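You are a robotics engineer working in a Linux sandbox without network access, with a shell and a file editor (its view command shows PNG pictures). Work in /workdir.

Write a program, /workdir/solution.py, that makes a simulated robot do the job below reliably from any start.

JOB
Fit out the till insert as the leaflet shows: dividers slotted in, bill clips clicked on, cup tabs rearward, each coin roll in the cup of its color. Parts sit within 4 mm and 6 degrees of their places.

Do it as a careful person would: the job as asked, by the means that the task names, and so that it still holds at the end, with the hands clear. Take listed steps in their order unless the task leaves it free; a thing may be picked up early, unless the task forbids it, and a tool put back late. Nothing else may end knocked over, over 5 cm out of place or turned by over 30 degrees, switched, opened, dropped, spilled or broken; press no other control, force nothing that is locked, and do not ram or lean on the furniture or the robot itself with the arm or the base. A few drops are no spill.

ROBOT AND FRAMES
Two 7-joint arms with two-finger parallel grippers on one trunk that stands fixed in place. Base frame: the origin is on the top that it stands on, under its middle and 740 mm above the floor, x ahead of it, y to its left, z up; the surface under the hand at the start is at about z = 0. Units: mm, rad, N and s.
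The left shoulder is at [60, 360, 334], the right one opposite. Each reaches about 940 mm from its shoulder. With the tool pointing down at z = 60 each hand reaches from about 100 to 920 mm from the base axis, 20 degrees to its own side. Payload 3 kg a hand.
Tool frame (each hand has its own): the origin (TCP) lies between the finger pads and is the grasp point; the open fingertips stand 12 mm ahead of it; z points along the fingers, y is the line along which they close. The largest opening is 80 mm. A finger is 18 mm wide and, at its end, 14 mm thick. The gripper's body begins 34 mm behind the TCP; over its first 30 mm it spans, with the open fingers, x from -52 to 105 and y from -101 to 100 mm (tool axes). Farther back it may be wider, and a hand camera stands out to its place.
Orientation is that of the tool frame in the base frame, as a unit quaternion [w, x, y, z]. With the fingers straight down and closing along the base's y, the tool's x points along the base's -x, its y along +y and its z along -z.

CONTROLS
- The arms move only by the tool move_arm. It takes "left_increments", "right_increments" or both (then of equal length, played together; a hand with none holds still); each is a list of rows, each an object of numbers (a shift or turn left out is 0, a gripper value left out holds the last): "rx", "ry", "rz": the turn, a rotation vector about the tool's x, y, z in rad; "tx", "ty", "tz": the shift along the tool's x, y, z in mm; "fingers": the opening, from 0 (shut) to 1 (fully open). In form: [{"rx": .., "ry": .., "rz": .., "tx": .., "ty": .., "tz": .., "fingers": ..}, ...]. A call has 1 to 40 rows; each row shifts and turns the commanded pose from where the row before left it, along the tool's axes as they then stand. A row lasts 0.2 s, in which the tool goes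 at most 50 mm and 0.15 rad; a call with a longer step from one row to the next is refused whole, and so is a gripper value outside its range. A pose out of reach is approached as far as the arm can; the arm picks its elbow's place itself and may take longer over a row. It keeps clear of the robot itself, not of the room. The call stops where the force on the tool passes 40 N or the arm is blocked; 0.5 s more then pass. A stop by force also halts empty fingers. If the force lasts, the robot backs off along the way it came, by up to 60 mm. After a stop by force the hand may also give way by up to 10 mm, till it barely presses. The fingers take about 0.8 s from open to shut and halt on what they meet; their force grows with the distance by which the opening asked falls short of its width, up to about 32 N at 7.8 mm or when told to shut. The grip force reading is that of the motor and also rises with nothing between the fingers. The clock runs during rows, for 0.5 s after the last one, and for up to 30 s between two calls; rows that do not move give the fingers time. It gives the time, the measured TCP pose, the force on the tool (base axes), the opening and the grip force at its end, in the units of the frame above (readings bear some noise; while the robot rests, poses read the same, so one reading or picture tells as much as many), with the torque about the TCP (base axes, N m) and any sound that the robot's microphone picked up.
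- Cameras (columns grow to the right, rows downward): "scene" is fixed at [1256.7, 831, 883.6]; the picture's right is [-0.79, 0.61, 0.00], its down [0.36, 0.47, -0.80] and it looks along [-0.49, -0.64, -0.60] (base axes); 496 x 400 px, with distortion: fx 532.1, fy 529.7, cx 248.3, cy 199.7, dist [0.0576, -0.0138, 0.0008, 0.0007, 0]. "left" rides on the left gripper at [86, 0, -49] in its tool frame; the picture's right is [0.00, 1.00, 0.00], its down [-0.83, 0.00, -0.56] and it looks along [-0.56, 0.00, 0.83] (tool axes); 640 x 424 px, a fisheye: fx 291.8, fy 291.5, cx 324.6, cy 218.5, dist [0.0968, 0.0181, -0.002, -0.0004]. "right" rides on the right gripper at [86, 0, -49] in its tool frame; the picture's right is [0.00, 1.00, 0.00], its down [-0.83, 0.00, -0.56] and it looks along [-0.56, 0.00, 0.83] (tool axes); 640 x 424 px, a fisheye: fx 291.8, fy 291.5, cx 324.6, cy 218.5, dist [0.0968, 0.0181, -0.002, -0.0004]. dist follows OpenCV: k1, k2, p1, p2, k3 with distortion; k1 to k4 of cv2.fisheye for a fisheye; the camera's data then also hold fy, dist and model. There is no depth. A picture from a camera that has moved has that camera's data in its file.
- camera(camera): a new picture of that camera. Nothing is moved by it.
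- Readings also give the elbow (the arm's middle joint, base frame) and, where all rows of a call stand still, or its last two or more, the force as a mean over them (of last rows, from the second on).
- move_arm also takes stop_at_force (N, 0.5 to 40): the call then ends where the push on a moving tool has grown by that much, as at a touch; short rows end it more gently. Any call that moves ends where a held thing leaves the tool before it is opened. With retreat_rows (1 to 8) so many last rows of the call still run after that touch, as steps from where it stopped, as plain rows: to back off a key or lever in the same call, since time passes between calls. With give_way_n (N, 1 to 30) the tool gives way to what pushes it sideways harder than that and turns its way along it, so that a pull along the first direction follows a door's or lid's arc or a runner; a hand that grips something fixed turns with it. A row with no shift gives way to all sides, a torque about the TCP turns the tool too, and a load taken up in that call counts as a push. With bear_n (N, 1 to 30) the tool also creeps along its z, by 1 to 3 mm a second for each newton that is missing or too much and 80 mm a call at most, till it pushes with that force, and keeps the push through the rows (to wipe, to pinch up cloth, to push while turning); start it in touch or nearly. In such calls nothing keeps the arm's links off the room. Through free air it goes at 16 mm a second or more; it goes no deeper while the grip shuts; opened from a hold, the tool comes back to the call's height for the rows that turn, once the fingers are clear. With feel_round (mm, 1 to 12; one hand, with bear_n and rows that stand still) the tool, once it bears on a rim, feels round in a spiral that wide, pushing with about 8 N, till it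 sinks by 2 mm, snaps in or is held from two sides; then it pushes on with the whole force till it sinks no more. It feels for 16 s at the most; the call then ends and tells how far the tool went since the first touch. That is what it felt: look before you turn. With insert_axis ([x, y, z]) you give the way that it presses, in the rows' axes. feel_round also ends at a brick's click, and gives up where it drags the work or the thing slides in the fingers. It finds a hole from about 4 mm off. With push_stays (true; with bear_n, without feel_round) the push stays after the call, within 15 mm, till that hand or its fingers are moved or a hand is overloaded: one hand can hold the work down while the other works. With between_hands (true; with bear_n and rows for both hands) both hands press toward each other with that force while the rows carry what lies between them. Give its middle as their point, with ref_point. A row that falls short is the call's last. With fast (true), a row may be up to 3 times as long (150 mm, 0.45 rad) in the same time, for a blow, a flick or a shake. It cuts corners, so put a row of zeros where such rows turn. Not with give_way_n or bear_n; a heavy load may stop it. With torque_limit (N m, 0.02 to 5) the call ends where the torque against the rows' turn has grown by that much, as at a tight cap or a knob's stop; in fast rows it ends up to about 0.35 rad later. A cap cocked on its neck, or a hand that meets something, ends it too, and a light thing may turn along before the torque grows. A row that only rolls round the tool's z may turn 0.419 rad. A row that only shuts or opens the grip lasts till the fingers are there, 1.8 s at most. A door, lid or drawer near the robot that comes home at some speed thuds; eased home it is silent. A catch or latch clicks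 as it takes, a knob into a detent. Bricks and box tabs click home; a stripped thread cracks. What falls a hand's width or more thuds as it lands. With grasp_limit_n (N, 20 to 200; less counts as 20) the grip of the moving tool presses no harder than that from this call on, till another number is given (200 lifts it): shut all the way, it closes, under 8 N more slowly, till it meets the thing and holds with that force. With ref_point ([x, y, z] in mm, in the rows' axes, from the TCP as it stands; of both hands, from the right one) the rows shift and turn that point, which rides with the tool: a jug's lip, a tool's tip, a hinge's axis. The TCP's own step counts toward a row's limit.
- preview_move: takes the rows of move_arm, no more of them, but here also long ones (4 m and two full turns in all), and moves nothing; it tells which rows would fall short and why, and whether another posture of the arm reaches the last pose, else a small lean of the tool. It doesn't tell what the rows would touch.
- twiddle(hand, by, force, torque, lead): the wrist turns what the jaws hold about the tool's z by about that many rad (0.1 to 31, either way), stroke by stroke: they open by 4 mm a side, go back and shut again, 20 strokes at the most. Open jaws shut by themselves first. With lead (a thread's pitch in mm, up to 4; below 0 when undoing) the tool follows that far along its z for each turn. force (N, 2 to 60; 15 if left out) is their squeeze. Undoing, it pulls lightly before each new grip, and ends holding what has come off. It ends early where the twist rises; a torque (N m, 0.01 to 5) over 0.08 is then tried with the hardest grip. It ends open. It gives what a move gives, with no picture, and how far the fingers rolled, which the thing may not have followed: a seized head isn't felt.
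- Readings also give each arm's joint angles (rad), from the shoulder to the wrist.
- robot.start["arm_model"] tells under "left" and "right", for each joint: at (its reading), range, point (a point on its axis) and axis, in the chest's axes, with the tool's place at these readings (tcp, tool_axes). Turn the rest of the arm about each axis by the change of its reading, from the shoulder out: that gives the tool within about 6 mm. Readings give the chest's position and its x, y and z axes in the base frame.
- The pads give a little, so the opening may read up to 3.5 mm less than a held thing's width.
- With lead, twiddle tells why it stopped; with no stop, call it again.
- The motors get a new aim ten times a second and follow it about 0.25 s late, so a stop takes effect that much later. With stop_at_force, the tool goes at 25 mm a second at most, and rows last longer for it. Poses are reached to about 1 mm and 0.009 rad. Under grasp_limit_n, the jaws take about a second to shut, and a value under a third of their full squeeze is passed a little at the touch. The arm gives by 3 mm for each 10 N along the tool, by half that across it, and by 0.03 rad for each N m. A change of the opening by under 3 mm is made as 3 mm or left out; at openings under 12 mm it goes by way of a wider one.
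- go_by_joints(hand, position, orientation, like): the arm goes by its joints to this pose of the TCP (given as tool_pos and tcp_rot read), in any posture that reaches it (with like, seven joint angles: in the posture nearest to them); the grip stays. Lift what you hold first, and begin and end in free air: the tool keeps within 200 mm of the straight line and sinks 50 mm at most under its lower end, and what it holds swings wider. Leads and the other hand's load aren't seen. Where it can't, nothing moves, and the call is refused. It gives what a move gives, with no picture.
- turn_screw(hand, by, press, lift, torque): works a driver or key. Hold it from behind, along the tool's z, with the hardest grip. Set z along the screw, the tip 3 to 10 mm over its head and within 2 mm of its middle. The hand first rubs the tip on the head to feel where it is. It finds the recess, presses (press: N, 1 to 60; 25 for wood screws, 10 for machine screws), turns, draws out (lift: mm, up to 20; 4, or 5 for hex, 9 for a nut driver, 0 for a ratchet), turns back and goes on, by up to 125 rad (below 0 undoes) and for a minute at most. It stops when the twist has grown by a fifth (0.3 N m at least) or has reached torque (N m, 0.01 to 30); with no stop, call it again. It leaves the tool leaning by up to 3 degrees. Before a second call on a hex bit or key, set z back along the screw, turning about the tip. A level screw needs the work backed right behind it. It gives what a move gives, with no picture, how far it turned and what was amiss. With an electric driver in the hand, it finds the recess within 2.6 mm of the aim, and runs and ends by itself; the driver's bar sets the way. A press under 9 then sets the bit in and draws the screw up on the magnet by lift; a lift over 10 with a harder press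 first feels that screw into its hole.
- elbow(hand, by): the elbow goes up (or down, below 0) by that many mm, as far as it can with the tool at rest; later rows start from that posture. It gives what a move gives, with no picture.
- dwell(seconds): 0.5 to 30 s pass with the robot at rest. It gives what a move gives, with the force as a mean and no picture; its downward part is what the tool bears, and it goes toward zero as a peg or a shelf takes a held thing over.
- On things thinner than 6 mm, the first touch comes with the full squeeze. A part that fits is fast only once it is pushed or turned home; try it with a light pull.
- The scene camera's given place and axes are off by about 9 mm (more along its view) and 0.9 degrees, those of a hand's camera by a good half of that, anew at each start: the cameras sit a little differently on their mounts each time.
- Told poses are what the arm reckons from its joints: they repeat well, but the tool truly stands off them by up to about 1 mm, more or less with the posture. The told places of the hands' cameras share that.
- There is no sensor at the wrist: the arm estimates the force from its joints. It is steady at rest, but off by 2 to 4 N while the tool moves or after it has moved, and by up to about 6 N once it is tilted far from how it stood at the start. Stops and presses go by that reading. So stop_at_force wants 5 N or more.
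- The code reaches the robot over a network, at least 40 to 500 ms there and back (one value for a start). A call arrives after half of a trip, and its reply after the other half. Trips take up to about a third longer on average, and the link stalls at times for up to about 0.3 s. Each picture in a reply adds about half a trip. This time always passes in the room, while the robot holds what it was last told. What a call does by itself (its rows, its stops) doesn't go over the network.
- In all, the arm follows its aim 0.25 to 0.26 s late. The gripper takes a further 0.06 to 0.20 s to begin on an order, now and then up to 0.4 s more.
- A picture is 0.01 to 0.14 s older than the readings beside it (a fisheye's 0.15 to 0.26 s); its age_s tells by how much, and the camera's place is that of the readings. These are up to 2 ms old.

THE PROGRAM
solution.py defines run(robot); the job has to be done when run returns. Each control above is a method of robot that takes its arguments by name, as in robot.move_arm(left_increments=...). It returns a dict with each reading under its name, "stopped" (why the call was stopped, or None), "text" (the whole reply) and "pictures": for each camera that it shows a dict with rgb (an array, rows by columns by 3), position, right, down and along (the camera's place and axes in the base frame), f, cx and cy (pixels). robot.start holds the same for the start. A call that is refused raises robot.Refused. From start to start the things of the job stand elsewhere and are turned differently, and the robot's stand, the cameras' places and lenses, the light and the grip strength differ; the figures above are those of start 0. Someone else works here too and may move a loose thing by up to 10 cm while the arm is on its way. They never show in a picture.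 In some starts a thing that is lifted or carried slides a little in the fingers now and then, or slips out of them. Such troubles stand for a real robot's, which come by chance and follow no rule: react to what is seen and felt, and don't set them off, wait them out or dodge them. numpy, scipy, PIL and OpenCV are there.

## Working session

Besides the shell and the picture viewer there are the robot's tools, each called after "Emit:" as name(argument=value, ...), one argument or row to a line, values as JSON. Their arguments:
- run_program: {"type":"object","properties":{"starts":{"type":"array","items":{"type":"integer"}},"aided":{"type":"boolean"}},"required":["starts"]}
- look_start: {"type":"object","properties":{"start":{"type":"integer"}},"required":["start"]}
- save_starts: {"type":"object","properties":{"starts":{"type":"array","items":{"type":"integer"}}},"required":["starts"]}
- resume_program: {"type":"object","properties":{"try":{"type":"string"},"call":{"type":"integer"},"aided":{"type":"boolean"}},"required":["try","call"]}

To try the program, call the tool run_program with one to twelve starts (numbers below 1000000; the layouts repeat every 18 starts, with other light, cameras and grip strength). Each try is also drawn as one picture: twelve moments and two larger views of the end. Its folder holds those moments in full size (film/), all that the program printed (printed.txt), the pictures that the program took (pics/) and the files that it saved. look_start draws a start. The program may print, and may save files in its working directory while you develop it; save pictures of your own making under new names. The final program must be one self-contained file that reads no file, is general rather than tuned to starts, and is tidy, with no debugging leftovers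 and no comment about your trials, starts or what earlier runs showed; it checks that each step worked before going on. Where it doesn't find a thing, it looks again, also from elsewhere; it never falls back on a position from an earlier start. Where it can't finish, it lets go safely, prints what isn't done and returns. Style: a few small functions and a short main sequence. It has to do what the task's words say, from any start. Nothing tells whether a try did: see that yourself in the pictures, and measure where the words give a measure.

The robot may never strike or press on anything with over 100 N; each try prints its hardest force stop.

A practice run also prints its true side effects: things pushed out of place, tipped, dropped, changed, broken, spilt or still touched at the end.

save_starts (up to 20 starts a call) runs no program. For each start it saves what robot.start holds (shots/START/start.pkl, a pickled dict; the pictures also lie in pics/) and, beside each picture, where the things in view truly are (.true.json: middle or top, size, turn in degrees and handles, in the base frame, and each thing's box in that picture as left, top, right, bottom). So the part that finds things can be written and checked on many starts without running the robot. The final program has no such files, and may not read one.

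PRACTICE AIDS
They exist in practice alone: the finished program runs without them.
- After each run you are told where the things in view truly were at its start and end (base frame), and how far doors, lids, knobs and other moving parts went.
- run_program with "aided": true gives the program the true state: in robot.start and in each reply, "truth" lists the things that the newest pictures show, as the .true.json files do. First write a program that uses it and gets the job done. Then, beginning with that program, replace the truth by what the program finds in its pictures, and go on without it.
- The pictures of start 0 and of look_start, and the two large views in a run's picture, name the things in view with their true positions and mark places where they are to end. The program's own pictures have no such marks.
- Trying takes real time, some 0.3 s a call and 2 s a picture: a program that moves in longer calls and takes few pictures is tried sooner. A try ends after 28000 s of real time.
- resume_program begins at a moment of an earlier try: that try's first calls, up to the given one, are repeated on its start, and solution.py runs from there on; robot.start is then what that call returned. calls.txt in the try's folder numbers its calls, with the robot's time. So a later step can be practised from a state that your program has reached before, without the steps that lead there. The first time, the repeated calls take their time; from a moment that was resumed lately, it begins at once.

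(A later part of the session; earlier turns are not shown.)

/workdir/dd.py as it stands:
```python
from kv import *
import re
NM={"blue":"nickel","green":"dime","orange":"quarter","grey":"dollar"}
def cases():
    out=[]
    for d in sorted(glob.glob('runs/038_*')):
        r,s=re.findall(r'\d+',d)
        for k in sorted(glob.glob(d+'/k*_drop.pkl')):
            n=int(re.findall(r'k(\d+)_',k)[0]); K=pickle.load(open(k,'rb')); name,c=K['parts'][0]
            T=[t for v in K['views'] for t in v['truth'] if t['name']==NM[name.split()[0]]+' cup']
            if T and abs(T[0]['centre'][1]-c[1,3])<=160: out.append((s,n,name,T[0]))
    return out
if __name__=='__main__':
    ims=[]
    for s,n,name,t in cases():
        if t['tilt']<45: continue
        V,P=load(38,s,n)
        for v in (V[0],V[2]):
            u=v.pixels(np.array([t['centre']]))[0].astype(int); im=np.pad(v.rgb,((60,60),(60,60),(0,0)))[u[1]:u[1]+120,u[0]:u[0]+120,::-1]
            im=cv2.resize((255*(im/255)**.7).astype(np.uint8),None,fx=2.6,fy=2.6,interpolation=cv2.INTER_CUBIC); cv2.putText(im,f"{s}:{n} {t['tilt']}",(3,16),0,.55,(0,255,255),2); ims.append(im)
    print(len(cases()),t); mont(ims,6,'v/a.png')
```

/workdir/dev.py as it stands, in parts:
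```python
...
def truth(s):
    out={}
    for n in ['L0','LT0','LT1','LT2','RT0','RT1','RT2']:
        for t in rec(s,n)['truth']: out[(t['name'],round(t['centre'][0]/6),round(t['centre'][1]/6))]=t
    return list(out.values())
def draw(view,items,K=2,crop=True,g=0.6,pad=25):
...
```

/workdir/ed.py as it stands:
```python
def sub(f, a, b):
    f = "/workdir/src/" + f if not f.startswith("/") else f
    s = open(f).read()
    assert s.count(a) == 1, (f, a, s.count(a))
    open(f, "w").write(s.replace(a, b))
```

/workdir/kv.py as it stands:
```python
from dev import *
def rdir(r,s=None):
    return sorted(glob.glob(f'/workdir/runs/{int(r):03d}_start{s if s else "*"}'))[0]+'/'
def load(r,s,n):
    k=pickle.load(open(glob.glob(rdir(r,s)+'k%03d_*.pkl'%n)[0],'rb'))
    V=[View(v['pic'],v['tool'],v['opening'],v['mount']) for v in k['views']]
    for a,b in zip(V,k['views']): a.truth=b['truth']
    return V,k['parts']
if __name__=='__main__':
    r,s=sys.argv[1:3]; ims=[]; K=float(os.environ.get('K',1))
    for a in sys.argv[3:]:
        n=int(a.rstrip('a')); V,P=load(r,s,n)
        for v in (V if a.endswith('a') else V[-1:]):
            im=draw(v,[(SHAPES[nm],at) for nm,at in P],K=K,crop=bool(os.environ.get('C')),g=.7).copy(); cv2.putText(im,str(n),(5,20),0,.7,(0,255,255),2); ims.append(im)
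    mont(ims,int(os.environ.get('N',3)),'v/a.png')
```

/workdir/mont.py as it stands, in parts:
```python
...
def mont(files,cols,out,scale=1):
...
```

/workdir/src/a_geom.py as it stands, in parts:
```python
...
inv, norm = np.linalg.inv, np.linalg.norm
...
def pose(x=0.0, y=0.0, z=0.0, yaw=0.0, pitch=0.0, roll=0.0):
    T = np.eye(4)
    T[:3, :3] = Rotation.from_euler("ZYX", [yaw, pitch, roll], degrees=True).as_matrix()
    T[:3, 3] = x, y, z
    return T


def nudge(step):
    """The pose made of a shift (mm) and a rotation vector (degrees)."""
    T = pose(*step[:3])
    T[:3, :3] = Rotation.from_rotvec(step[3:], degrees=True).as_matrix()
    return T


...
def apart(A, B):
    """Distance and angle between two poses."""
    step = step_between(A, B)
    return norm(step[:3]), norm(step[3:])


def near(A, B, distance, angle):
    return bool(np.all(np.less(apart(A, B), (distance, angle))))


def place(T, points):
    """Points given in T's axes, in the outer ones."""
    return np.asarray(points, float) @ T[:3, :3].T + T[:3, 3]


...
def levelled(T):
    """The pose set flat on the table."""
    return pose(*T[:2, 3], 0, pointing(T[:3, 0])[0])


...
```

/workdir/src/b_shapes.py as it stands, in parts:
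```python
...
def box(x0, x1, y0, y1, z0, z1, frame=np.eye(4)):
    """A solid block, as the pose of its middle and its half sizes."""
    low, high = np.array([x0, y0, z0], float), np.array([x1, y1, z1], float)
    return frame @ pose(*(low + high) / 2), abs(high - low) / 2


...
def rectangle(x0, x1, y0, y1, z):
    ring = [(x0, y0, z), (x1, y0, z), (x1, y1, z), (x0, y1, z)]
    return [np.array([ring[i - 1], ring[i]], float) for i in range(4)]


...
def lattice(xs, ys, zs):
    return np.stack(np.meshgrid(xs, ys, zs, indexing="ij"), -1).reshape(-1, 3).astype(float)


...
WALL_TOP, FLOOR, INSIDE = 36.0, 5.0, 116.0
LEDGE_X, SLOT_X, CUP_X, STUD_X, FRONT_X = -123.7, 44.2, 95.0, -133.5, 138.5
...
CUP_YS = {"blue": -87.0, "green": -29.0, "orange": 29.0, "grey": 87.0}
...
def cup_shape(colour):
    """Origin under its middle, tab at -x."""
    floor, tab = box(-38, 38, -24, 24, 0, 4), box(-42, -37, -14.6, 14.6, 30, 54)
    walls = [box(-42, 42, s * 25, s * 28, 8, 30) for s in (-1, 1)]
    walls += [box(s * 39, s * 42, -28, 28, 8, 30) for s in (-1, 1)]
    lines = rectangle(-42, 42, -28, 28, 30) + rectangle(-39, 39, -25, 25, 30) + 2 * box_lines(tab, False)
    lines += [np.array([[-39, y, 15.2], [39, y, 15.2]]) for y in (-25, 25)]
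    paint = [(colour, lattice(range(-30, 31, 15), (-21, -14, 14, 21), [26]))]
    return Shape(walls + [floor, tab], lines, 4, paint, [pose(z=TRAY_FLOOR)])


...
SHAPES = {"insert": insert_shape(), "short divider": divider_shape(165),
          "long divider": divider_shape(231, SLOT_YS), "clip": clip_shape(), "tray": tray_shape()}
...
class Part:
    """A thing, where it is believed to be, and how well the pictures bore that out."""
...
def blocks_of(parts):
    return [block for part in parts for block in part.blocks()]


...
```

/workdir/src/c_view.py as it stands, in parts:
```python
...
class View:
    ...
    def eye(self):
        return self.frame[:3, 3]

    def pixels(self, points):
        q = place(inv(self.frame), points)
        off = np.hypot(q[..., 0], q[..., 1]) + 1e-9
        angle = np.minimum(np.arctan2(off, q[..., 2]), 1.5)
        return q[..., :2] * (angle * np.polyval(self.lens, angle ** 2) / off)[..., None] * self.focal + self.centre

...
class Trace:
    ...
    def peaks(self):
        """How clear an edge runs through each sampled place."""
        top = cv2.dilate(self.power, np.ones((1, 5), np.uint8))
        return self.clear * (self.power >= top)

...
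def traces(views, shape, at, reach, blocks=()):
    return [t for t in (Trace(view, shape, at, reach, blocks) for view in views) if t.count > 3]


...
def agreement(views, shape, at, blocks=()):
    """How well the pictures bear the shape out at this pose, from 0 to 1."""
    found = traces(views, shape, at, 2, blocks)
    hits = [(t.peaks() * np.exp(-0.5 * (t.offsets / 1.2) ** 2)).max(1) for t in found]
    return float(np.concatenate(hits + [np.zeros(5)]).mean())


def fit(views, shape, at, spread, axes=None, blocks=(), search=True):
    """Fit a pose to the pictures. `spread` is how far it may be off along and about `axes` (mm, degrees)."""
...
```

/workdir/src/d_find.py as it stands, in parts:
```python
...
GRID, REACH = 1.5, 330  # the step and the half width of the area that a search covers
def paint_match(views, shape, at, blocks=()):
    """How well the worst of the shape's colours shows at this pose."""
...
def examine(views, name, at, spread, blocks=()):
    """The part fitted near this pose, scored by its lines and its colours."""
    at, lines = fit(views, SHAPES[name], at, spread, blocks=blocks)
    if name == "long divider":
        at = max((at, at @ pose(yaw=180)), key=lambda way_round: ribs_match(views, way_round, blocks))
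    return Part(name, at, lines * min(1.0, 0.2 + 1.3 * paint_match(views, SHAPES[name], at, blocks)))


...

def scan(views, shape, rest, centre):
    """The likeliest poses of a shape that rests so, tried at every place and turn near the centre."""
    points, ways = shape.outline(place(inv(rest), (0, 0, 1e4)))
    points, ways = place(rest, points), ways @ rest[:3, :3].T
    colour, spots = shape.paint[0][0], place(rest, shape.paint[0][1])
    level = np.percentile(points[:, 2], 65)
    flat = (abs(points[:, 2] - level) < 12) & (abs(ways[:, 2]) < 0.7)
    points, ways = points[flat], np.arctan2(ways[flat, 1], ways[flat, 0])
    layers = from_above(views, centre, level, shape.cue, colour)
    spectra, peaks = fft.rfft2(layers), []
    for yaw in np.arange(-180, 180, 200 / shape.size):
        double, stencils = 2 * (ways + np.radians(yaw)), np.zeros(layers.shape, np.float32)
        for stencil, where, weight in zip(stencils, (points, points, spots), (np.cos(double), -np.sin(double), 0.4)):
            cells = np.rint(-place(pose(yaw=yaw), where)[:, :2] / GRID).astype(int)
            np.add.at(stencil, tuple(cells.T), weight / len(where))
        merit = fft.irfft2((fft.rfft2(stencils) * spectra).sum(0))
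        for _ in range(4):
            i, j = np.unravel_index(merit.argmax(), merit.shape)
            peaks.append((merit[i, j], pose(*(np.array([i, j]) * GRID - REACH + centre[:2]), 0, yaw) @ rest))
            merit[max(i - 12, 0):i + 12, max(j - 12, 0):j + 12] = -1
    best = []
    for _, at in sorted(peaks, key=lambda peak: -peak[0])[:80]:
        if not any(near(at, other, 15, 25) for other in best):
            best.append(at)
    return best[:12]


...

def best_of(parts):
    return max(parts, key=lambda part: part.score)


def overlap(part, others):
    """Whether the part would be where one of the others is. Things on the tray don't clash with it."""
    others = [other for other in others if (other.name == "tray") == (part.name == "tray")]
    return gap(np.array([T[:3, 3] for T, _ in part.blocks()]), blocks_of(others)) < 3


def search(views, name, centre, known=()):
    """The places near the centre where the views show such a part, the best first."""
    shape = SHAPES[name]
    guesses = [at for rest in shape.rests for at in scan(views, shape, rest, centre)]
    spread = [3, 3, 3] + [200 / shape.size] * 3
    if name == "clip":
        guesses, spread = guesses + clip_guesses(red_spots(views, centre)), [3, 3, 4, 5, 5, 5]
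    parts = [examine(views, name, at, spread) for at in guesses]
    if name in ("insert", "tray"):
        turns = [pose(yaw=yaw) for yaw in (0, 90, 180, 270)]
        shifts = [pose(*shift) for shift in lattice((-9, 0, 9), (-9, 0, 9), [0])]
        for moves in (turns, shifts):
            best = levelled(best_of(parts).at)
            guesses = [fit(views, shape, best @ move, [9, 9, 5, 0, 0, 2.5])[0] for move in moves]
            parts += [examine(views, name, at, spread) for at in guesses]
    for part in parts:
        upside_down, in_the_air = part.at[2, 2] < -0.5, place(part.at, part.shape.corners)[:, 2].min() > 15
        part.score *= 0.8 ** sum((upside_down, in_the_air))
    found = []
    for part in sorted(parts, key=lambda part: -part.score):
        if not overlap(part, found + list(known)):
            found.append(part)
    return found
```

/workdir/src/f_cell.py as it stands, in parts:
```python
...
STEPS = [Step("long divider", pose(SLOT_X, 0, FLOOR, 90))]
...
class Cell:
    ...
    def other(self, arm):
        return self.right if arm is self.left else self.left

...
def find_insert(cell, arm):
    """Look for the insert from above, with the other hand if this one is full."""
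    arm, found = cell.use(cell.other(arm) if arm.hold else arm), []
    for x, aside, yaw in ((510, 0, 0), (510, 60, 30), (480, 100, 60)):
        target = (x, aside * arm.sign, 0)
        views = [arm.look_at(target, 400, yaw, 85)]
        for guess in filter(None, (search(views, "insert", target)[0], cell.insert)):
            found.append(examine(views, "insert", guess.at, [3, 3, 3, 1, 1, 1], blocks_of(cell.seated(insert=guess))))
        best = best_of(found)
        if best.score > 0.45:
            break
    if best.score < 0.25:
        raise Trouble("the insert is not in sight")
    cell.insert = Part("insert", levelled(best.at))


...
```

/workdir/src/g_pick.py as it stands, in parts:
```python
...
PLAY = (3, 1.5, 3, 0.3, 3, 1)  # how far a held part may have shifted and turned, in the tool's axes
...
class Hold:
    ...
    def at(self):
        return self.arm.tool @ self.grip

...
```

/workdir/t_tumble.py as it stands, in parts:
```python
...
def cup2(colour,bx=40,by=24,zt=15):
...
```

View /workdir/v/a.png

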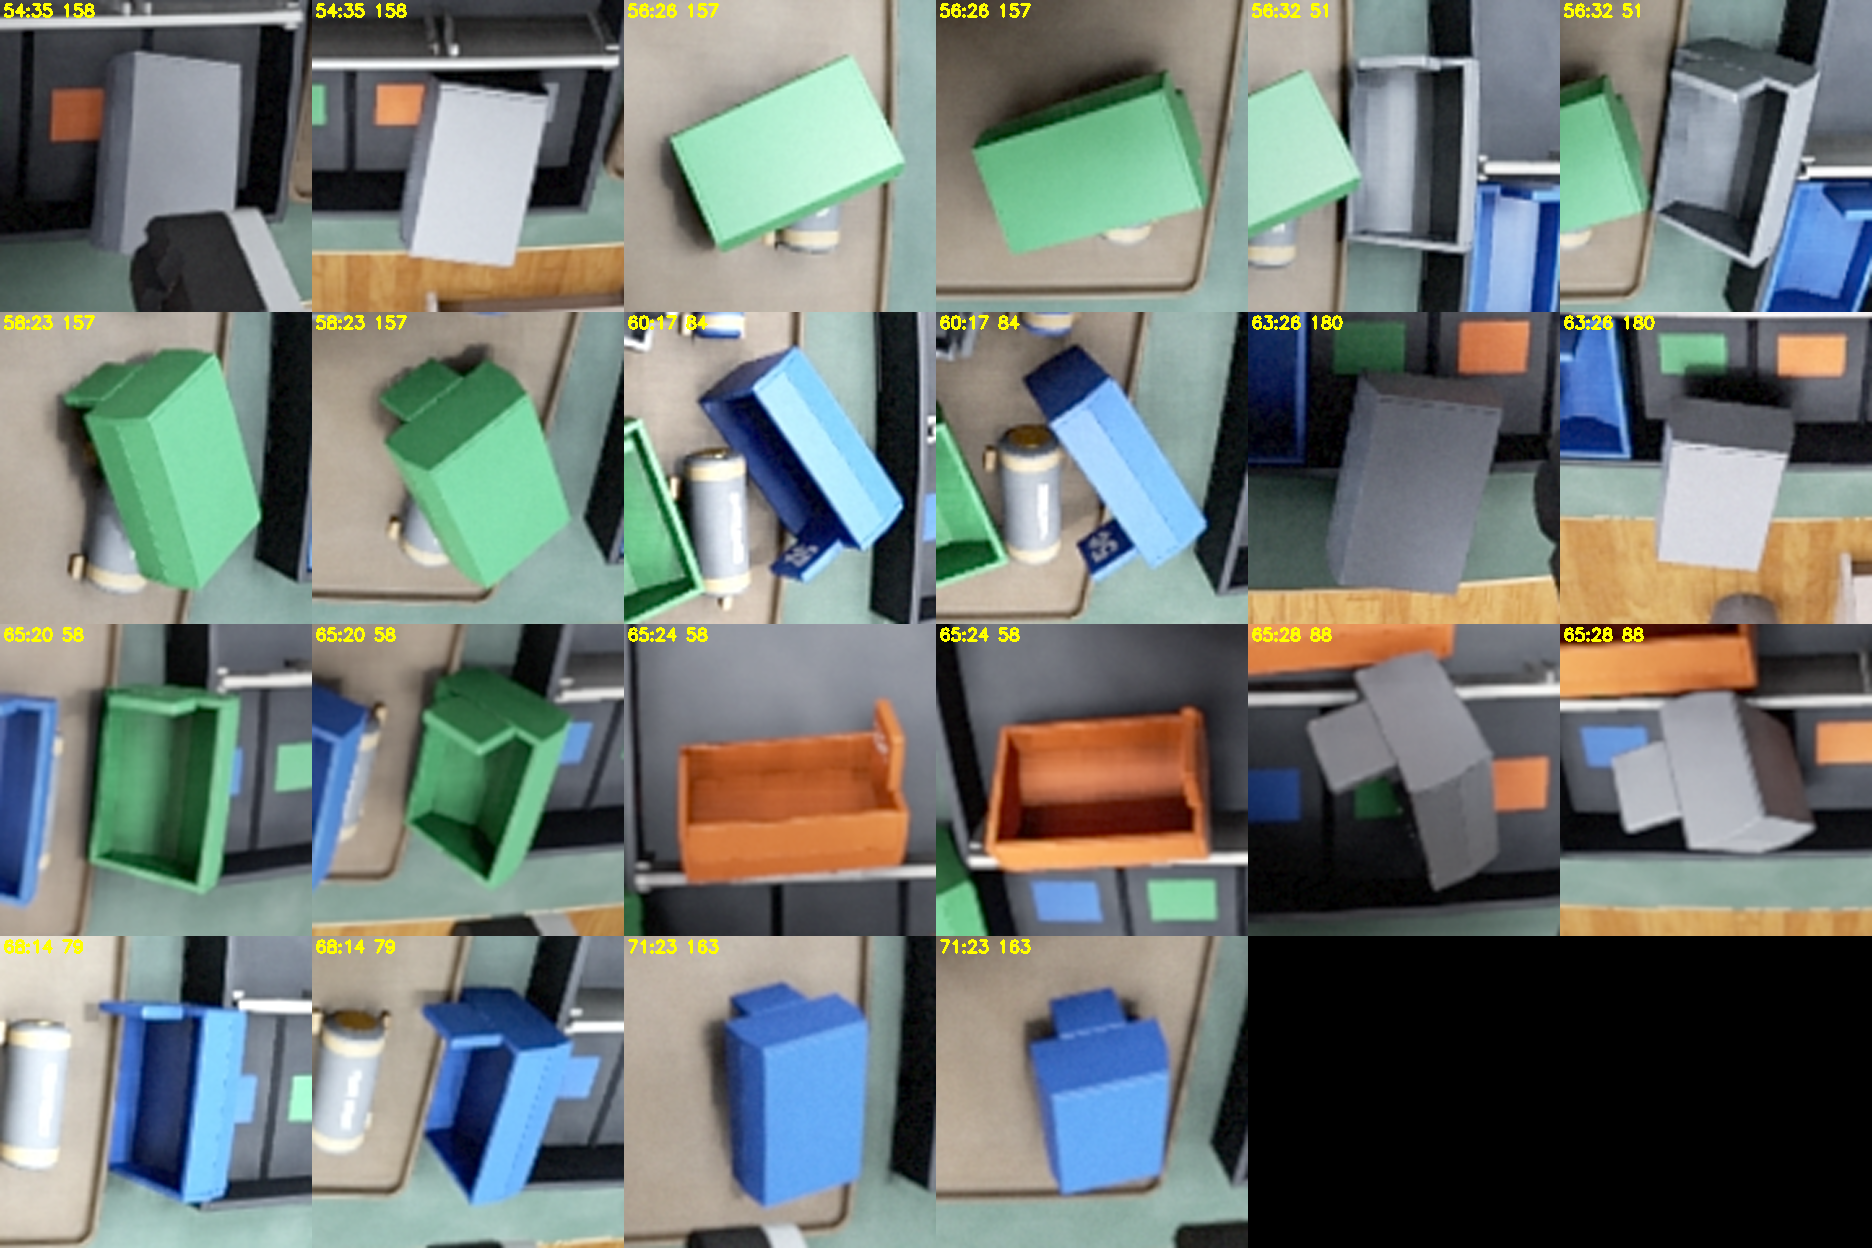

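```bash
cd /workdir && ls runs | cut -d_ -f1 | uniq -c | tail -14 | tr '\n' ' '; echo; grep -h "survey" runs/03[014]_*/log.txt | grep " cup" | awk '{print $4, $5, ($7==""?"none":($7+0>0||substr($7,2)+0>0.6?"found":"weak"))}' | sort | uniq -c
cat > t_cup2.py <<'EOF'
from kv import *
from multiprocessing import Pool
import re
OLD={c:SHAPES[c+' cup'] for c in CUP_YS}
import t_tumble
NEW={c:t_tumble.cup2(c) for c in CUP_YS}
def one(f):
    r,s,n=map(int,re.findall(r'\d+',f)[-3:]); tag=f.split('_')[-1][:-4]
    K=pickle.load(open(f,'rb'))
    if not K['parts'] or 'cup' not in K['parts'][0][0]: return
    V,P=load(r,s,n); name,at=P[0]; c=name.split()[0]; out=[]
    bl=[]
    if tag=='home':
        I=levelled(at@inv(pose(CUP_X-.6,CUP_YS[c],FLOOR))); bl=blocks_of([Part('insert',I)]+[Part(st.name,I@st.seat) for st in STEPS[:10] if st.name!=name])
    for sh in (OLD[c],NEW[c]):
        a,sc=fit(V,sh,at,PLAY if tag=='hand' else [2.5]*6,axes=None,blocks=bl)
        if tag=='refit': sc=agreement(V[-1:],sh,a)
        out.append((a,sc))
    return tag,c,out[0][1],out[1][1],*apart(out[0][0],out[1][0])
if __name__=='__main__':
    F=[f for r in (30,34) for t in ('hand','refit','home') for f in sorted(glob.glob(f'runs/{r:03d}_*/k*_{t}.pkl'))]
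    with Pool(2) as p: R=[x for x in p.map(one,F,4) if x]
    for tag in ('hand','refit','home'):
        for c in CUP_YS:
            A=np.array([x[2:] for x in R if x[:2]==(tag,c)]); print(tag,c,len(A),'min',A.min(0)[:2],'med',np.median(A,0),'max',A.max(0)[2:])
EOF
time python3 t_cup2.py
```

```text
      8 025       1 026       1 027       8 028       1 029       8 030       8 031       8 032       8 033       4 034       4 035       6 036       6 037       8 038 
     32 -290 blue found
     31 -290 green found
      1 -290 green weak
     32 -290 grey found
     32 -290 orange found
hand blue 12 min [0.63 0.67] med [0.75 0.76 0.2  0.1 ] max [0.53 0.33]
hand green 13 min [0.63 0.55] med [0.72 0.75 0.07 0.08] max [0.43 0.55]
hand orange 12 min [0.62 0.65] med [0.76 0.78 0.14 0.09] max [0.5 0.3]
hand grey 12 min [0.64 0.56] med [0.78 0.79 0.07 0.05] max [0.25 0.16]
refit blue 26 min [0.25 0.25] med [0.8  0.8  0.05 0.04] max [0.27 0.22]
refit green 24 min [0.71 0.71] med [0.79 0.8  0.04 0.04] max [0.2  0.12]
refit orange 24 min [0.74 0.75] med [0.8  0.8  0.06 0.06] max [0.3  0.23]
refit grey 24 min [0.72 0.67] med [0.79 0.78 0.06 0.03] max [0.5  0.32]
home blue 26 min [0.31 0.3 ] med [0.73 0.72 0.01 0.02] max [0.06 0.08]
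home green 24 min [0.69 0.69] med [0.74 0.73 0.11 0.12] max [0.41 0.3 ]
home orange 24 min [0.72 0.71] med [0.77 0.76 0.17 0.18] max [1.42 1.74]
home grey 24 min [0.69 0.68] med [0.76 0.75 0.04 0.05] max [0.21 0.19]
real	0m13.410s
user	0m24.456s
sys	0m1.043s
```

View /workdir/start0/pics/000_scene.png

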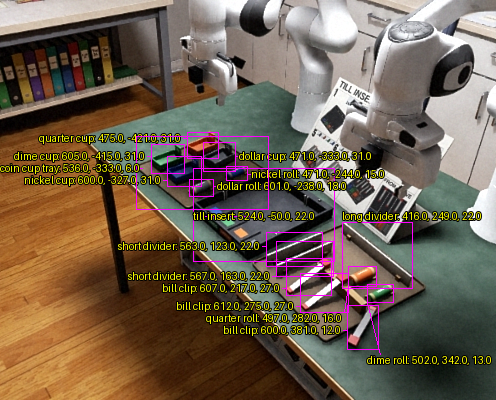

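```bash
cd /workdir && python3 - <<'EOF'
from kv import *
ims=[]
for s,n in ((54,26),(56,26),(60,17),(65,20),(68,14),(71,23)):
    V,P=load(38,s,n); ims.append(draw(V[2],[],K=1,crop=False,g=.7))
mont(ims,3,'v/a.png')
for s in range(18,36):
    T=truth(s); I=[t for t in T if t['name']=='till insert'][0]
    print(s,I['centre'][:2],I['yaw'],[(t['centre'][:2],t['yaw']) for t in T if 'tray' in t['name']][:3],[t['centre'][:2] for t in T if 'cup' in t['name']][:4])
print({t['name'] for s in range(18,36) for t in truth(s)})
EOF
```

```text
18 [524.0, -50.0] 90.0 [([536.0, -333.0], 93.0), ([533.0, 238.0], 85.0)] [[600.0, -327.0], [605.0, -415.0], [475.0, -421.0], [471.0, -333.0]]
19 [538.0, 52.0] 91.0 [([517.0, -241.0], 87.0), ([533.0, 342.0], 91.0)] [[582.0, -242.0], [577.0, -329.0], [447.0, -322.0], [461.0, -220.0]]
20 [543.0, 69.0] 90.0 [([530.0, -240.0], 90.0), ([564.0, 351.0], 90.0)] [[578.0, -213.0], [582.0, -311.0], [465.0, -325.0], [465.0, -237.0]]
21 [512.0, -56.0] 86.0 [([480.0, -340.0], 90.0), ([481.0, 245.0], 92.0)] [[545.0, -337.0], [530.0, -430.0], [415.0, -425.0], [415.0, -337.0]]
22 [504.0, 50.0] 91.0 [([544.0, -238.0], 86.0), ([530.0, 340.0], 90.0)] [[609.0, -239.0], [603.0, -327.0], [473.0, -319.0], [479.0, -231.0]]
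23 [507.0, 47.0] 92.0 [([530.0, -240.0], 90.0), ([548.0, 339.0], 91.0)] [[595.0, -237.0], [595.0, -325.0], [465.0, -325.0], [465.0, -237.0]]
24 [470.0, 14.0] 93.0 [([504.0, -293.0], 88.0), ([477.0, 299.0], 90.0)] [[578.0, -282.0], [567.0, -380.0], [437.0, -376.0], [448.0, -274.0]]
25 [510.0, -44.0] 90.0 [([530.0, -340.0], 90.0), ([529.0, 250.0], 87.0)] [[620.0, -327.0], [595.0, -425.0], [465.0, -425.0], [465.0, -337.0]]
26 [506.0, 54.0] 89.0 [([530.0, -240.0], 90.0), ([546.0, 342.0], 93.0)] [[595.0, -237.0], [595.0, -325.0], [465.0, -325.0], [466.0, -220.0]]
27 [512.0, 54.0] 89.0 [([534.0, -238.0], 90.0), ([528.0, 359.0], 81.0)] [[599.0, -235.0], [598.0, -323.0], [468.0, -323.0], [471.0, -247.0]]
28 [526.0, -28.0] 91.0 [([530.0, -340.0], 90.0), ([554.0, 254.0], 91.0)] [[595.0, -337.0], [595.0, -425.0], [441.0, -427.0], [465.0, -337.0]]
29 [509.0, 51.0] 91.0 [([538.0, -240.0], 88.0), ([546.0, 358.0], 87.0)] [[603.0, -239.0], [600.0, -327.0], [438.0, -324.0], [473.0, -234.0]]
30 [524.0, -50.0] 90.0 [([530.0, -340.0], 90.0), ([552.0, 230.0], 90.0)] [[595.0, -337.0], [595.0, -425.0], [465.0, -425.0], [465.0, -337.0]]
31 [524.0, -50.0] 90.0 [([530.0, -340.0], 90.0), ([528.0, 231.0], 91.0)] [[610.0, -333.0], [595.0, -425.0], [465.0, -425.0], [465.0, -337.0]]
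32 [516.0, 65.0] 89.0 [([528.0, -232.0], 88.0), ([560.0, 358.0], 86.0)] [[593.0, -232.0], [563.0, -321.0], [459.0, -314.0], [463.0, -226.0]]
33 [512.0, 48.0] 90.0 [([529.0, -234.0], 90.0), ([557.0, 345.0], 83.0)] [[615.0, -220.0], [594.0, -319.0], [464.0, -319.0], [464.0, -231.0]]
34 [507.0, 50.0] 87.0 [([546.0, -243.0], 88.0), ([536.0, 338.0], 89.0)] [[647.0, -224.0], [596.0, -317.0], [478.0, -326.0], [481.0, -238.0]]
35 [508.0, 43.0] 90.0 [([530.0, -240.0], 90.0), ([560.0, 345.0], 89.0)] [[595.0, -237.0], [595.0, -325.0], [465.0, -325.0], [468.0, -223.0]]
{'till insert', 'long divider', 'divider tray', 'dime cup', 'quarter roll', 'dollar cup', 'dollar roll', 'coin cup tray', 'dime roll', 'nickel roll', 'quarter cup', 'nickel cup', 'short divider', 'bill clip'}
```

View /workdir/v/a.png

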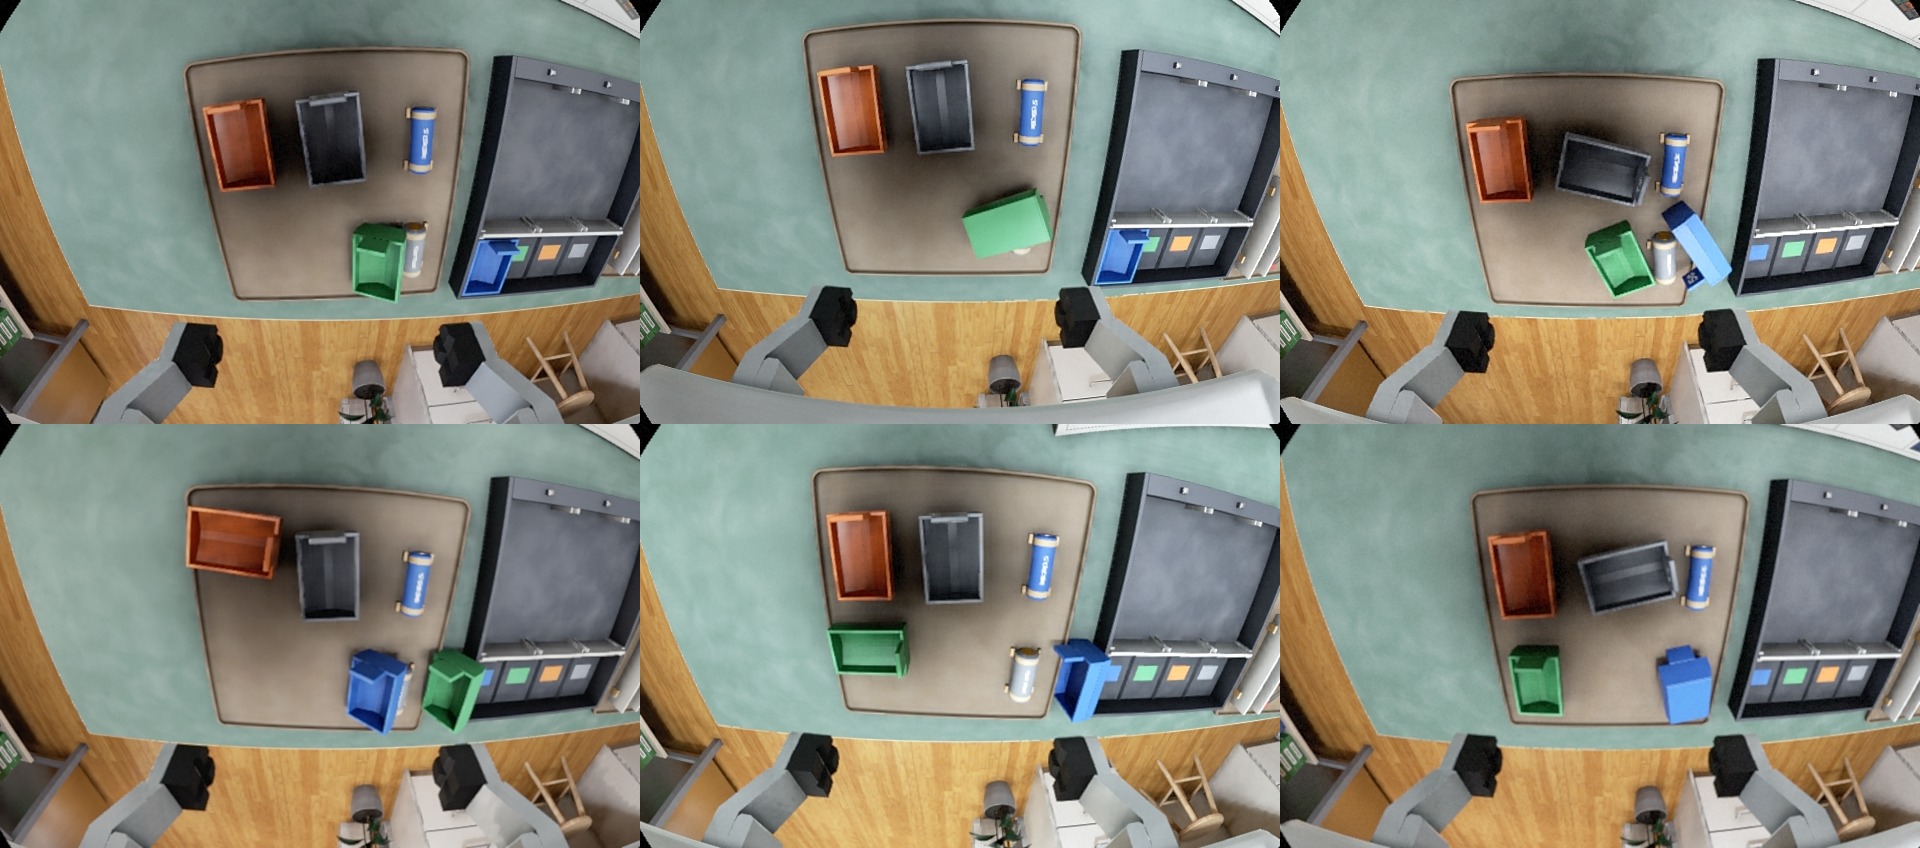

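```bash
cd /workdir && grep -h -B7 "insert is not in sight" runs/038_*/log.txt | grep -E "find insert|TROUBLE" | cut -c1-110 | head -40; echo; grep -h "find insert" runs/0[23]*/log.txt | awk '{print int($5*20)/20}' | sort -n | uniq -c | tr '\n' ';'
```

```text
 384 c225 find insert 0.17 <503.0 51.4 0.1 | 1.9 0.3 0.2>
 384 c225 find insert 0.17 <503.0 51.4 0.1 | 1.9 0.2 0.2>
 390 c228 find insert 0.18 <502.4 51.6 0.1 | 1.9 0.2 0.2>
 390 c228 find insert 0.18 <502.4 51.6 0.1 | 1.9 0.2 0.2>
 397 c231 find insert 0.18 <502.0 51.9 -0.2 | 1.9 0.1 0.1>
 397 c231 find insert 0.18 <502.0 51.9 -0.2 | 1.8 0.1 0.1>
 397 c231 TROUBLE the insert is not in sight
 357 c191 find insert 0.18 <469.5 12.5 0.3 | 3.0 0.4 -0.0>
 357 c191 find insert 0.18 <469.5 12.5 0.3 | 3.0 0.3 -0.0>
 363 c194 find insert 0.18 <469.7 12.5 0.1 | 2.9 0.2 0.2>
 363 c194 find insert 0.18 <469.6 12.5 0.1 | 2.9 0.1 0.2>
 370 c197 find insert 0.17 <469.6 11.9 0.7 | 3.0 0.1 0.1>
 370 c197 find insert 0.17 <469.6 12.0 0.6 | 3.0 0.1 0.1>
 370 c197 TROUBLE the insert is not in sight
 464 c223 find insert 0.18 <515.6 64.8 0.4 | -1.3 0.3 0.0>
 464 c223 find insert 0.18 <515.5 64.8 0.4 | -1.3 0.2 0.0>
 471 c226 find insert 0.22 <516.3 63.7 0.1 | -1.3 0.2 0.4>
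 471 c226 find insert 0.21 <516.3 63.8 0.0 | -1.3 0.2 0.3>
 479 c229 find insert 0.10 <515.4 19.8 0.0 | -1.8 0.0 -0.4>
 479 c229 find insert 0.18 <516.5 64.8 -0.3 | -1.4 -0.1 -0.1>
 479 c229 TROUBLE the insert is not in sight

      1 0.1;     17 0.15;      2 0.2;      2 0.25;      9 0.35;      4 0.4;      7 0.45;     52 0.5;     16 0.55;     41 0.6;     76 0.65;     57 0.7;      1 0.75;
```

```bash
cd /workdir && cp -r src src_v2 && python3 - <<'EOF'
from ed import sub
sub("f_cell.py", '''    """Look for the insert from above, with the other hand if this one is full."""''',
'''    """Look for the insert from above, with the other hand if this one is full.

    It scores low where something covers one of its colour patches; it is then looked at twice more.
    """''')
sub("f_cell.py", "if best.score < 0.25:", "if best.score < 0.14:")
sub("b_shapes.py", '''    """Origin under its middle, tab at -x."""
    floor, tab = box(-38, 38, -24, 24, 0, 4), box(-42, -37, -14.6, 14.6, 30, 54)
''','''    """Origin under its middle, tab at -x; its lower half tapers."""
    floor, tab = box(-40, 40, -24, 24, 0, 8), box(-42, -37, -14.6, 14.6, 30, 54)
''')
sub("b_shapes.py", '''    lines += [np.array([[-39, y, 15.2], [39, y, 15.2]]) for y in (-25, 25)]
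''','''    lines += [np.array([[-39, y, 15.2], [39, y, 15.2]]) for y in (-25, 25)] + rectangle(-40, 40, -24, 24, 0)
    for signs in lattice((-1, 1), (-1, 1), [1]):
        corner = np.array([[42, 28, 30], [42, 28, 15], [40, 24, 0]]) * signs
        lines += [corner[:2], corner[1:]]
''')
sub("d_find.py", '''def scan(views, shape, rest, centre):
    """The likeliest poses of a shape that rests so, tried at every place and turn near the centre."""
    points, ways''','''def best_of(parts):
    return max(parts, key=lambda part: part.score)


def distinct(parts, count, distance, angle):
    """So many of the best-scoring parts, leaving out those near a better one."""
    kept = []
    for part in sorted(parts, key=lambda part: -part.score)[:80]:
        if len(kept) < count and not any(near(part.at, other.at, distance, angle) for other in kept):
            kept.append(part)
    return kept


def scan(views, name, rest, centre):
    """The likeliest poses of a part that rests so, tried at every place and turn near the centre."""
    shape = SHAPES[name]
    points, ways''')
sub("d_find.py", '''            peaks.append((merit[i, j], pose(*(np.array([i, j]) * GRID - REACH + centre[:2]), 0, yaw) @ rest))
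''','''            peaks.append(Part(name, pose(*(np.array([i, j]) * GRID - REACH + centre[:2]), 0, yaw) @ rest, merit[i, j]))
''')
sub("d_find.py", '''    best = []
    for _, at in sorted(peaks, key=lambda peak: -peak[0])[:80]:
        if not any(near(at, other, 15, 25) for other in best):
            best.append(at)
    return best[:12]
''','''    return [peak.at for peak in distinct(peaks, 12, 15, 25)]
''')
sub("d_find.py", '''def best_of(parts):
    return max(parts, key=lambda part: part.score)


def overlap(''','''def overlap(''')
sub("d_find.py", '''def search(views, name, centre, known=()):''','''def fallen_cups(views, name, centre, known):
    """Matches of a cup that may lie in any way: it is tried tipped to all sides, and the best fits are shaken."""
    middle, chance = pose(z=20), np.random.default_rng(0)
    rests = [pose(z=40, pitch=pitch, roll=roll) @ inv(middle) for pitch in range(-90, 91, 30)
             for roll in np.linspace(0, 360, max(1, round(12 * np.cos(np.radians(pitch)))), endpoint=False)]
    guesses, parts = [at for rest in rests for at in scan(views, name, rest, centre)[:4]], []
    for count in (40, 20, 10, 5, 5, 1):
        parts += [examine(views, name, at, [5, 5, 5, 7, 7, 7]) for at in guesses]
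        parts = distinct([part for part in parts if not overlap(part, known)], count, 4, 8)
        shakes = [pose(yaw=180)] + [nudge(chance.normal(0, [3, 3, 3, 6, 6, 6])) for _ in range(2)]
        guesses = [part.at @ middle @ shake @ inv(middle) for part in parts for shake in shakes]
    return parts


def search(views, name, centre, known=()):''')
sub("d_find.py", "for at in scan(views, shape, rest, centre)]\n    spread", "for at in scan(views, name, rest, centre)]\n    spread")
sub("d_find.py", '''        part.score *= 0.8 ** sum((upside_down, in_the_air))
''','''        part.score *= 0.8 ** sum((upside_down, in_the_air))
    if "cup" in name and best_of(parts).score < 0.62:
        parts += fallen_cups(views, name, centre, known)
''')
EOF
cat > t_tumble2.py <<'EOF'
from dd import *
from multiprocessing import Pool
def one(c):
    s,n,name,t=c; V,P=load(38,s,n); centre=P[0][1][:3,3]; known=[Part(*p) for p in P[2:]]
    t0=time.time(); b=search(V,name,centre,known)[0]
    def err(p): return norm(place(p.at,(0,0,27))-t['centre']), np.degrees(np.arccos(p.at[2,2]))-t['tilt']
    print(s,n,name,'tilt',t['tilt'],'| %.2f err %.0f %.0f'%(b.score,*err(b)),round(time.time()-t0),flush=True)
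    return s,n,name,b.at
if __name__=='__main__':
    C=[c for c in cases() if c[3]['tilt']>int(os.environ.get('T',5))]
    with Pool(2) as p: pickle.dump(p.map(one,C,1),open('tumble.pkl','wb'))
EOF
time python3 t_tumble2.py
```

```text
54 31 grey cup tilt 11 | 0.64 err 2 -0 1
54 26 green cup tilt 26 | 0.70 err 1 0 40
54 35 grey cup tilt 158 | 0.66 err 3 -6 40
56 26 green cup tilt 157 | 0.64 err 2 2 43
56 32 grey cup tilt 51 | 0.69 err 20 87 44
58 23 green cup tilt 157 | 0.65 err 2 2 43
60 14 green cup tilt 35 | 0.70 err 2 0 43
60 17 blue cup tilt 84 | 0.70 err 2 2 42
63 20 green cup tilt 34 | 0.73 err 2 0 43
63 26 grey cup tilt 180 | 0.70 err 1 -4 41
65 14 blue cup tilt 41 | 0.68 err 1 0 40
65 20 green cup tilt 58 | 0.62 err 1 1 42
65 24 orange cup tilt 58 | 0.65 err 2 1 42
65 28 grey cup tilt 88 | 0.50 err 116 60 41
68 14 blue cup tilt 79 | 0.67 err 1 0 42
68 17 green cup tilt 35 | 0.72 err 1 -1 43
68 20 orange cup tilt 16 | 0.75 err 1 1 44
71 23 blue cup tilt 163 | 0.68 err 2 3 41
71 29 green cup tilt 10 | 0.64 err 2 1 39
real	6m17.070s
user	12m10.428s
sys	0m17.462s
```

```bash
cd /workdir && python3 - <<'EOF'
from dd import *
R={(s,n):(name,at) for s,n,name,at in pickle.load(open('tumble.pkl','rb'))}
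ims=[]
for key in (('56',32),('65',28)):
    name,at=R[key]; V,P=load(38,*key); t=[c[3] for c in cases() if c[:2]==key][0]
    for v in V:
        im=draw(v,[(SHAPES[name],at)],K=3,crop=False,g=.7); u=(v.pixels(np.array([t['centre']]))[0]*3).astype(int)
        ims.append(np.pad(im,((200,200),(200,200),(0,0)))[u[1]:u[1]+400,u[0]:u[0]+400])
    # best near the truth
    rng=np.random.default_rng(1); best=[]
    G=[]
    while len(G)<150:
        T=np.eye(4); T[:3,:3]=Rotation.random(random_state=rng).as_matrix()
        if abs(np.degrees(np.arccos(T[2,2]))-t['tilt'])<4: G.append(pose(*t['centre'])@T@pose(z=-27))
    ps=distinct([examine(V,name,g,[3,3,3,7,7,7]) for g in G],3,5,10)
    for p in ps: print(key,round(p.score,2),round(agreement(V,p.shape,p.at),2),round(paint_match(V,p.shape,p.at),2),place(p.at,(0,0,27))-t['centre'],np.degrees(np.arccos(p.at[2,2])))
mont(ims,3,'v/a.png')
EOF
```

```text
('56', 32) 0.47 0.47 0.9 [-1.81  1.31 -0.45] 51.425681347080335
('56', 32) 0.42 0.42 0.94 [-2.08  5.49  0.01] 47.8961699959621
('56', 32) 0.39 0.39 0.94 [-1.44  3.98 -2.31] 67.37426432245476
('65', 28) 0.71 0.71 0.89 [ 1.18 -0.16  0.33] 88.12287719252049
('65', 28) 0.47 0.47 0.89 [-4.52  0.13 -2.89] 90.44011814598223
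('65', 28) 0.39 0.39 0.86 [ 4.24 -2.94  1.07] 86.25071319908086
```

View /workdir/v/a.png

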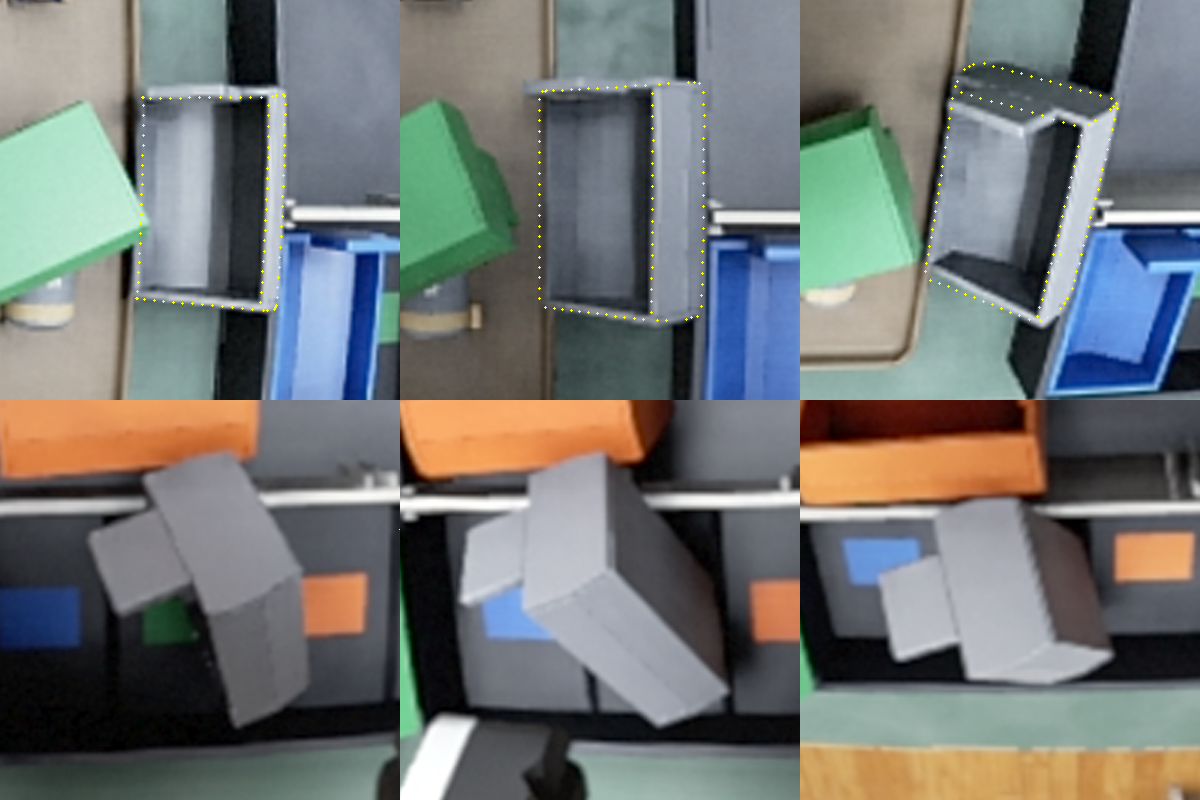

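```bash
cd /workdir && python3 - <<'EOF'
from ed import sub
sub("d_find.py", '''    middle, chance = pose(z=20), np.random.default_rng(0)
    rests = [pose(z=40, pitch=pitch''','''    middle, chance = pose(z=15), np.random.default_rng(0)
    rests = [pose(z=38, pitch=pitch''')
sub("d_find.py", '''        shakes = [pose(yaw=180)] + [nudge(chance.normal(0, [3, 3, 3, 6, 6, 6])) for _ in range(2)]
''','''        shakes = [pose(yaw=180), pose(pitch=180), pose(roll=180)]
        shakes += [nudge(chance.normal(0, [3, 3, 3, 6, 6, 6])) for _ in range(3)]
''')
EOF
time python3 t_tumble2.py
```

```text
54 31 grey cup tilt 11 | 0.64 err 2 -0 1
54 26 green cup tilt 26 | 0.70 err 1 0 72
54 35 grey cup tilt 158 | 0.66 err 3 -0 75
56 26 green cup tilt 157 | 0.64 err 2 2 75
56 32 grey cup tilt 51 | 0.68 err 20 87 78
58 23 green cup tilt 157 | 0.65 err 2 2 75
60 14 green cup tilt 35 | 0.70 err 2 0 74
60 17 blue cup tilt 84 | 0.70 err 2 2 75
63 20 green cup tilt 34 | 0.73 err 2 0 75
63 26 grey cup tilt 180 | 0.70 err 1 -4 73
65 14 blue cup tilt 41 | 0.69 err 1 -0 73
65 20 green cup tilt 58 | 0.62 err 1 1 67
65 24 orange cup tilt 58 | 0.65 err 2 1 66
65 28 grey cup tilt 88 | 0.50 err 116 60 66
68 14 blue cup tilt 79 | 0.67 err 1 0 66
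68 17 green cup tilt 35 | 0.72 err 1 -1 63
68 20 orange cup tilt 16 | 0.74 err 1 1 65
Still running in the background as job /tmp/bash_jobs.1000/64e74bdcd1d7 (pid 4051).
```

```bash
cd /workdir && python3 - <<'EOF'
from ed import sub
sub("d_find.py", '''    middle, chance = pose(z=15), np.random.default_rng(0)
    rests = [pose(z=38, pitch=pitch''','''    middle, chance = pose(z=20), np.random.default_rng(0)
    rests = [pose(z=40, pitch=pitch''')
sub("d_find.py", '''        shakes = [pose(yaw=180), pose(pitch=180), pose(roll=180)]
        shakes += [nudge(chance.normal(0, [3, 3, 3, 6, 6, 6])) for _ in range(3)]
''','''        shakes = [pose(yaw=180)] + [nudge(chance.normal(0, [3, 3, 3, 6, 6, 6])) for _ in range(2)]
''')
EOF
python3 - <<'EOF'
from dd import *
R={(s,n):(name,at) for s,n,name,at in pickle.load(open('tumble.pkl','rb'))}
key=('56',32); name,at=R[key]; V,P=load(38,*key); t=[c[3] for c in cases() if c[:2]==key][0]
for r in (51,-51):
    p=examine(V,name,pose(*t['centre'],0,0,r)@pose(z=-27),[2,2,2,3,3,3]); print(r,p.score,sum(x.count for x in traces(V,p.shape,p.at,2)))
print(sum(x.count for x in traces(V,p.shape,at,2)))
for (s,n),(name,at) in R.items():
    V,P=load(38,s,n); print(s,n,round(np.degrees(np.arccos(at[2,2]))),sum(x.count for x in traces(V,p.shape,at,2)),end='; ')
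EOF
```

```text
51 0.6204877784486137 650
-51 0.31552446755074215 596
313
54 26 26 676; 54 31 11 635; 54 35 152 352; 56 26 159 385; 56 32 138 313; 58 23 159 477; 60 14 35 684; 60 17 86 606; 63 20 34 648; 63 26 176 345; 65 14 41 668; 65 20 59 662; 65 24 59 675; 65 28 148 367; 68 14 79 712; 68 17 34 695; 68 20 17 670; 71 23 166 337; 71 29 11 566; 
```

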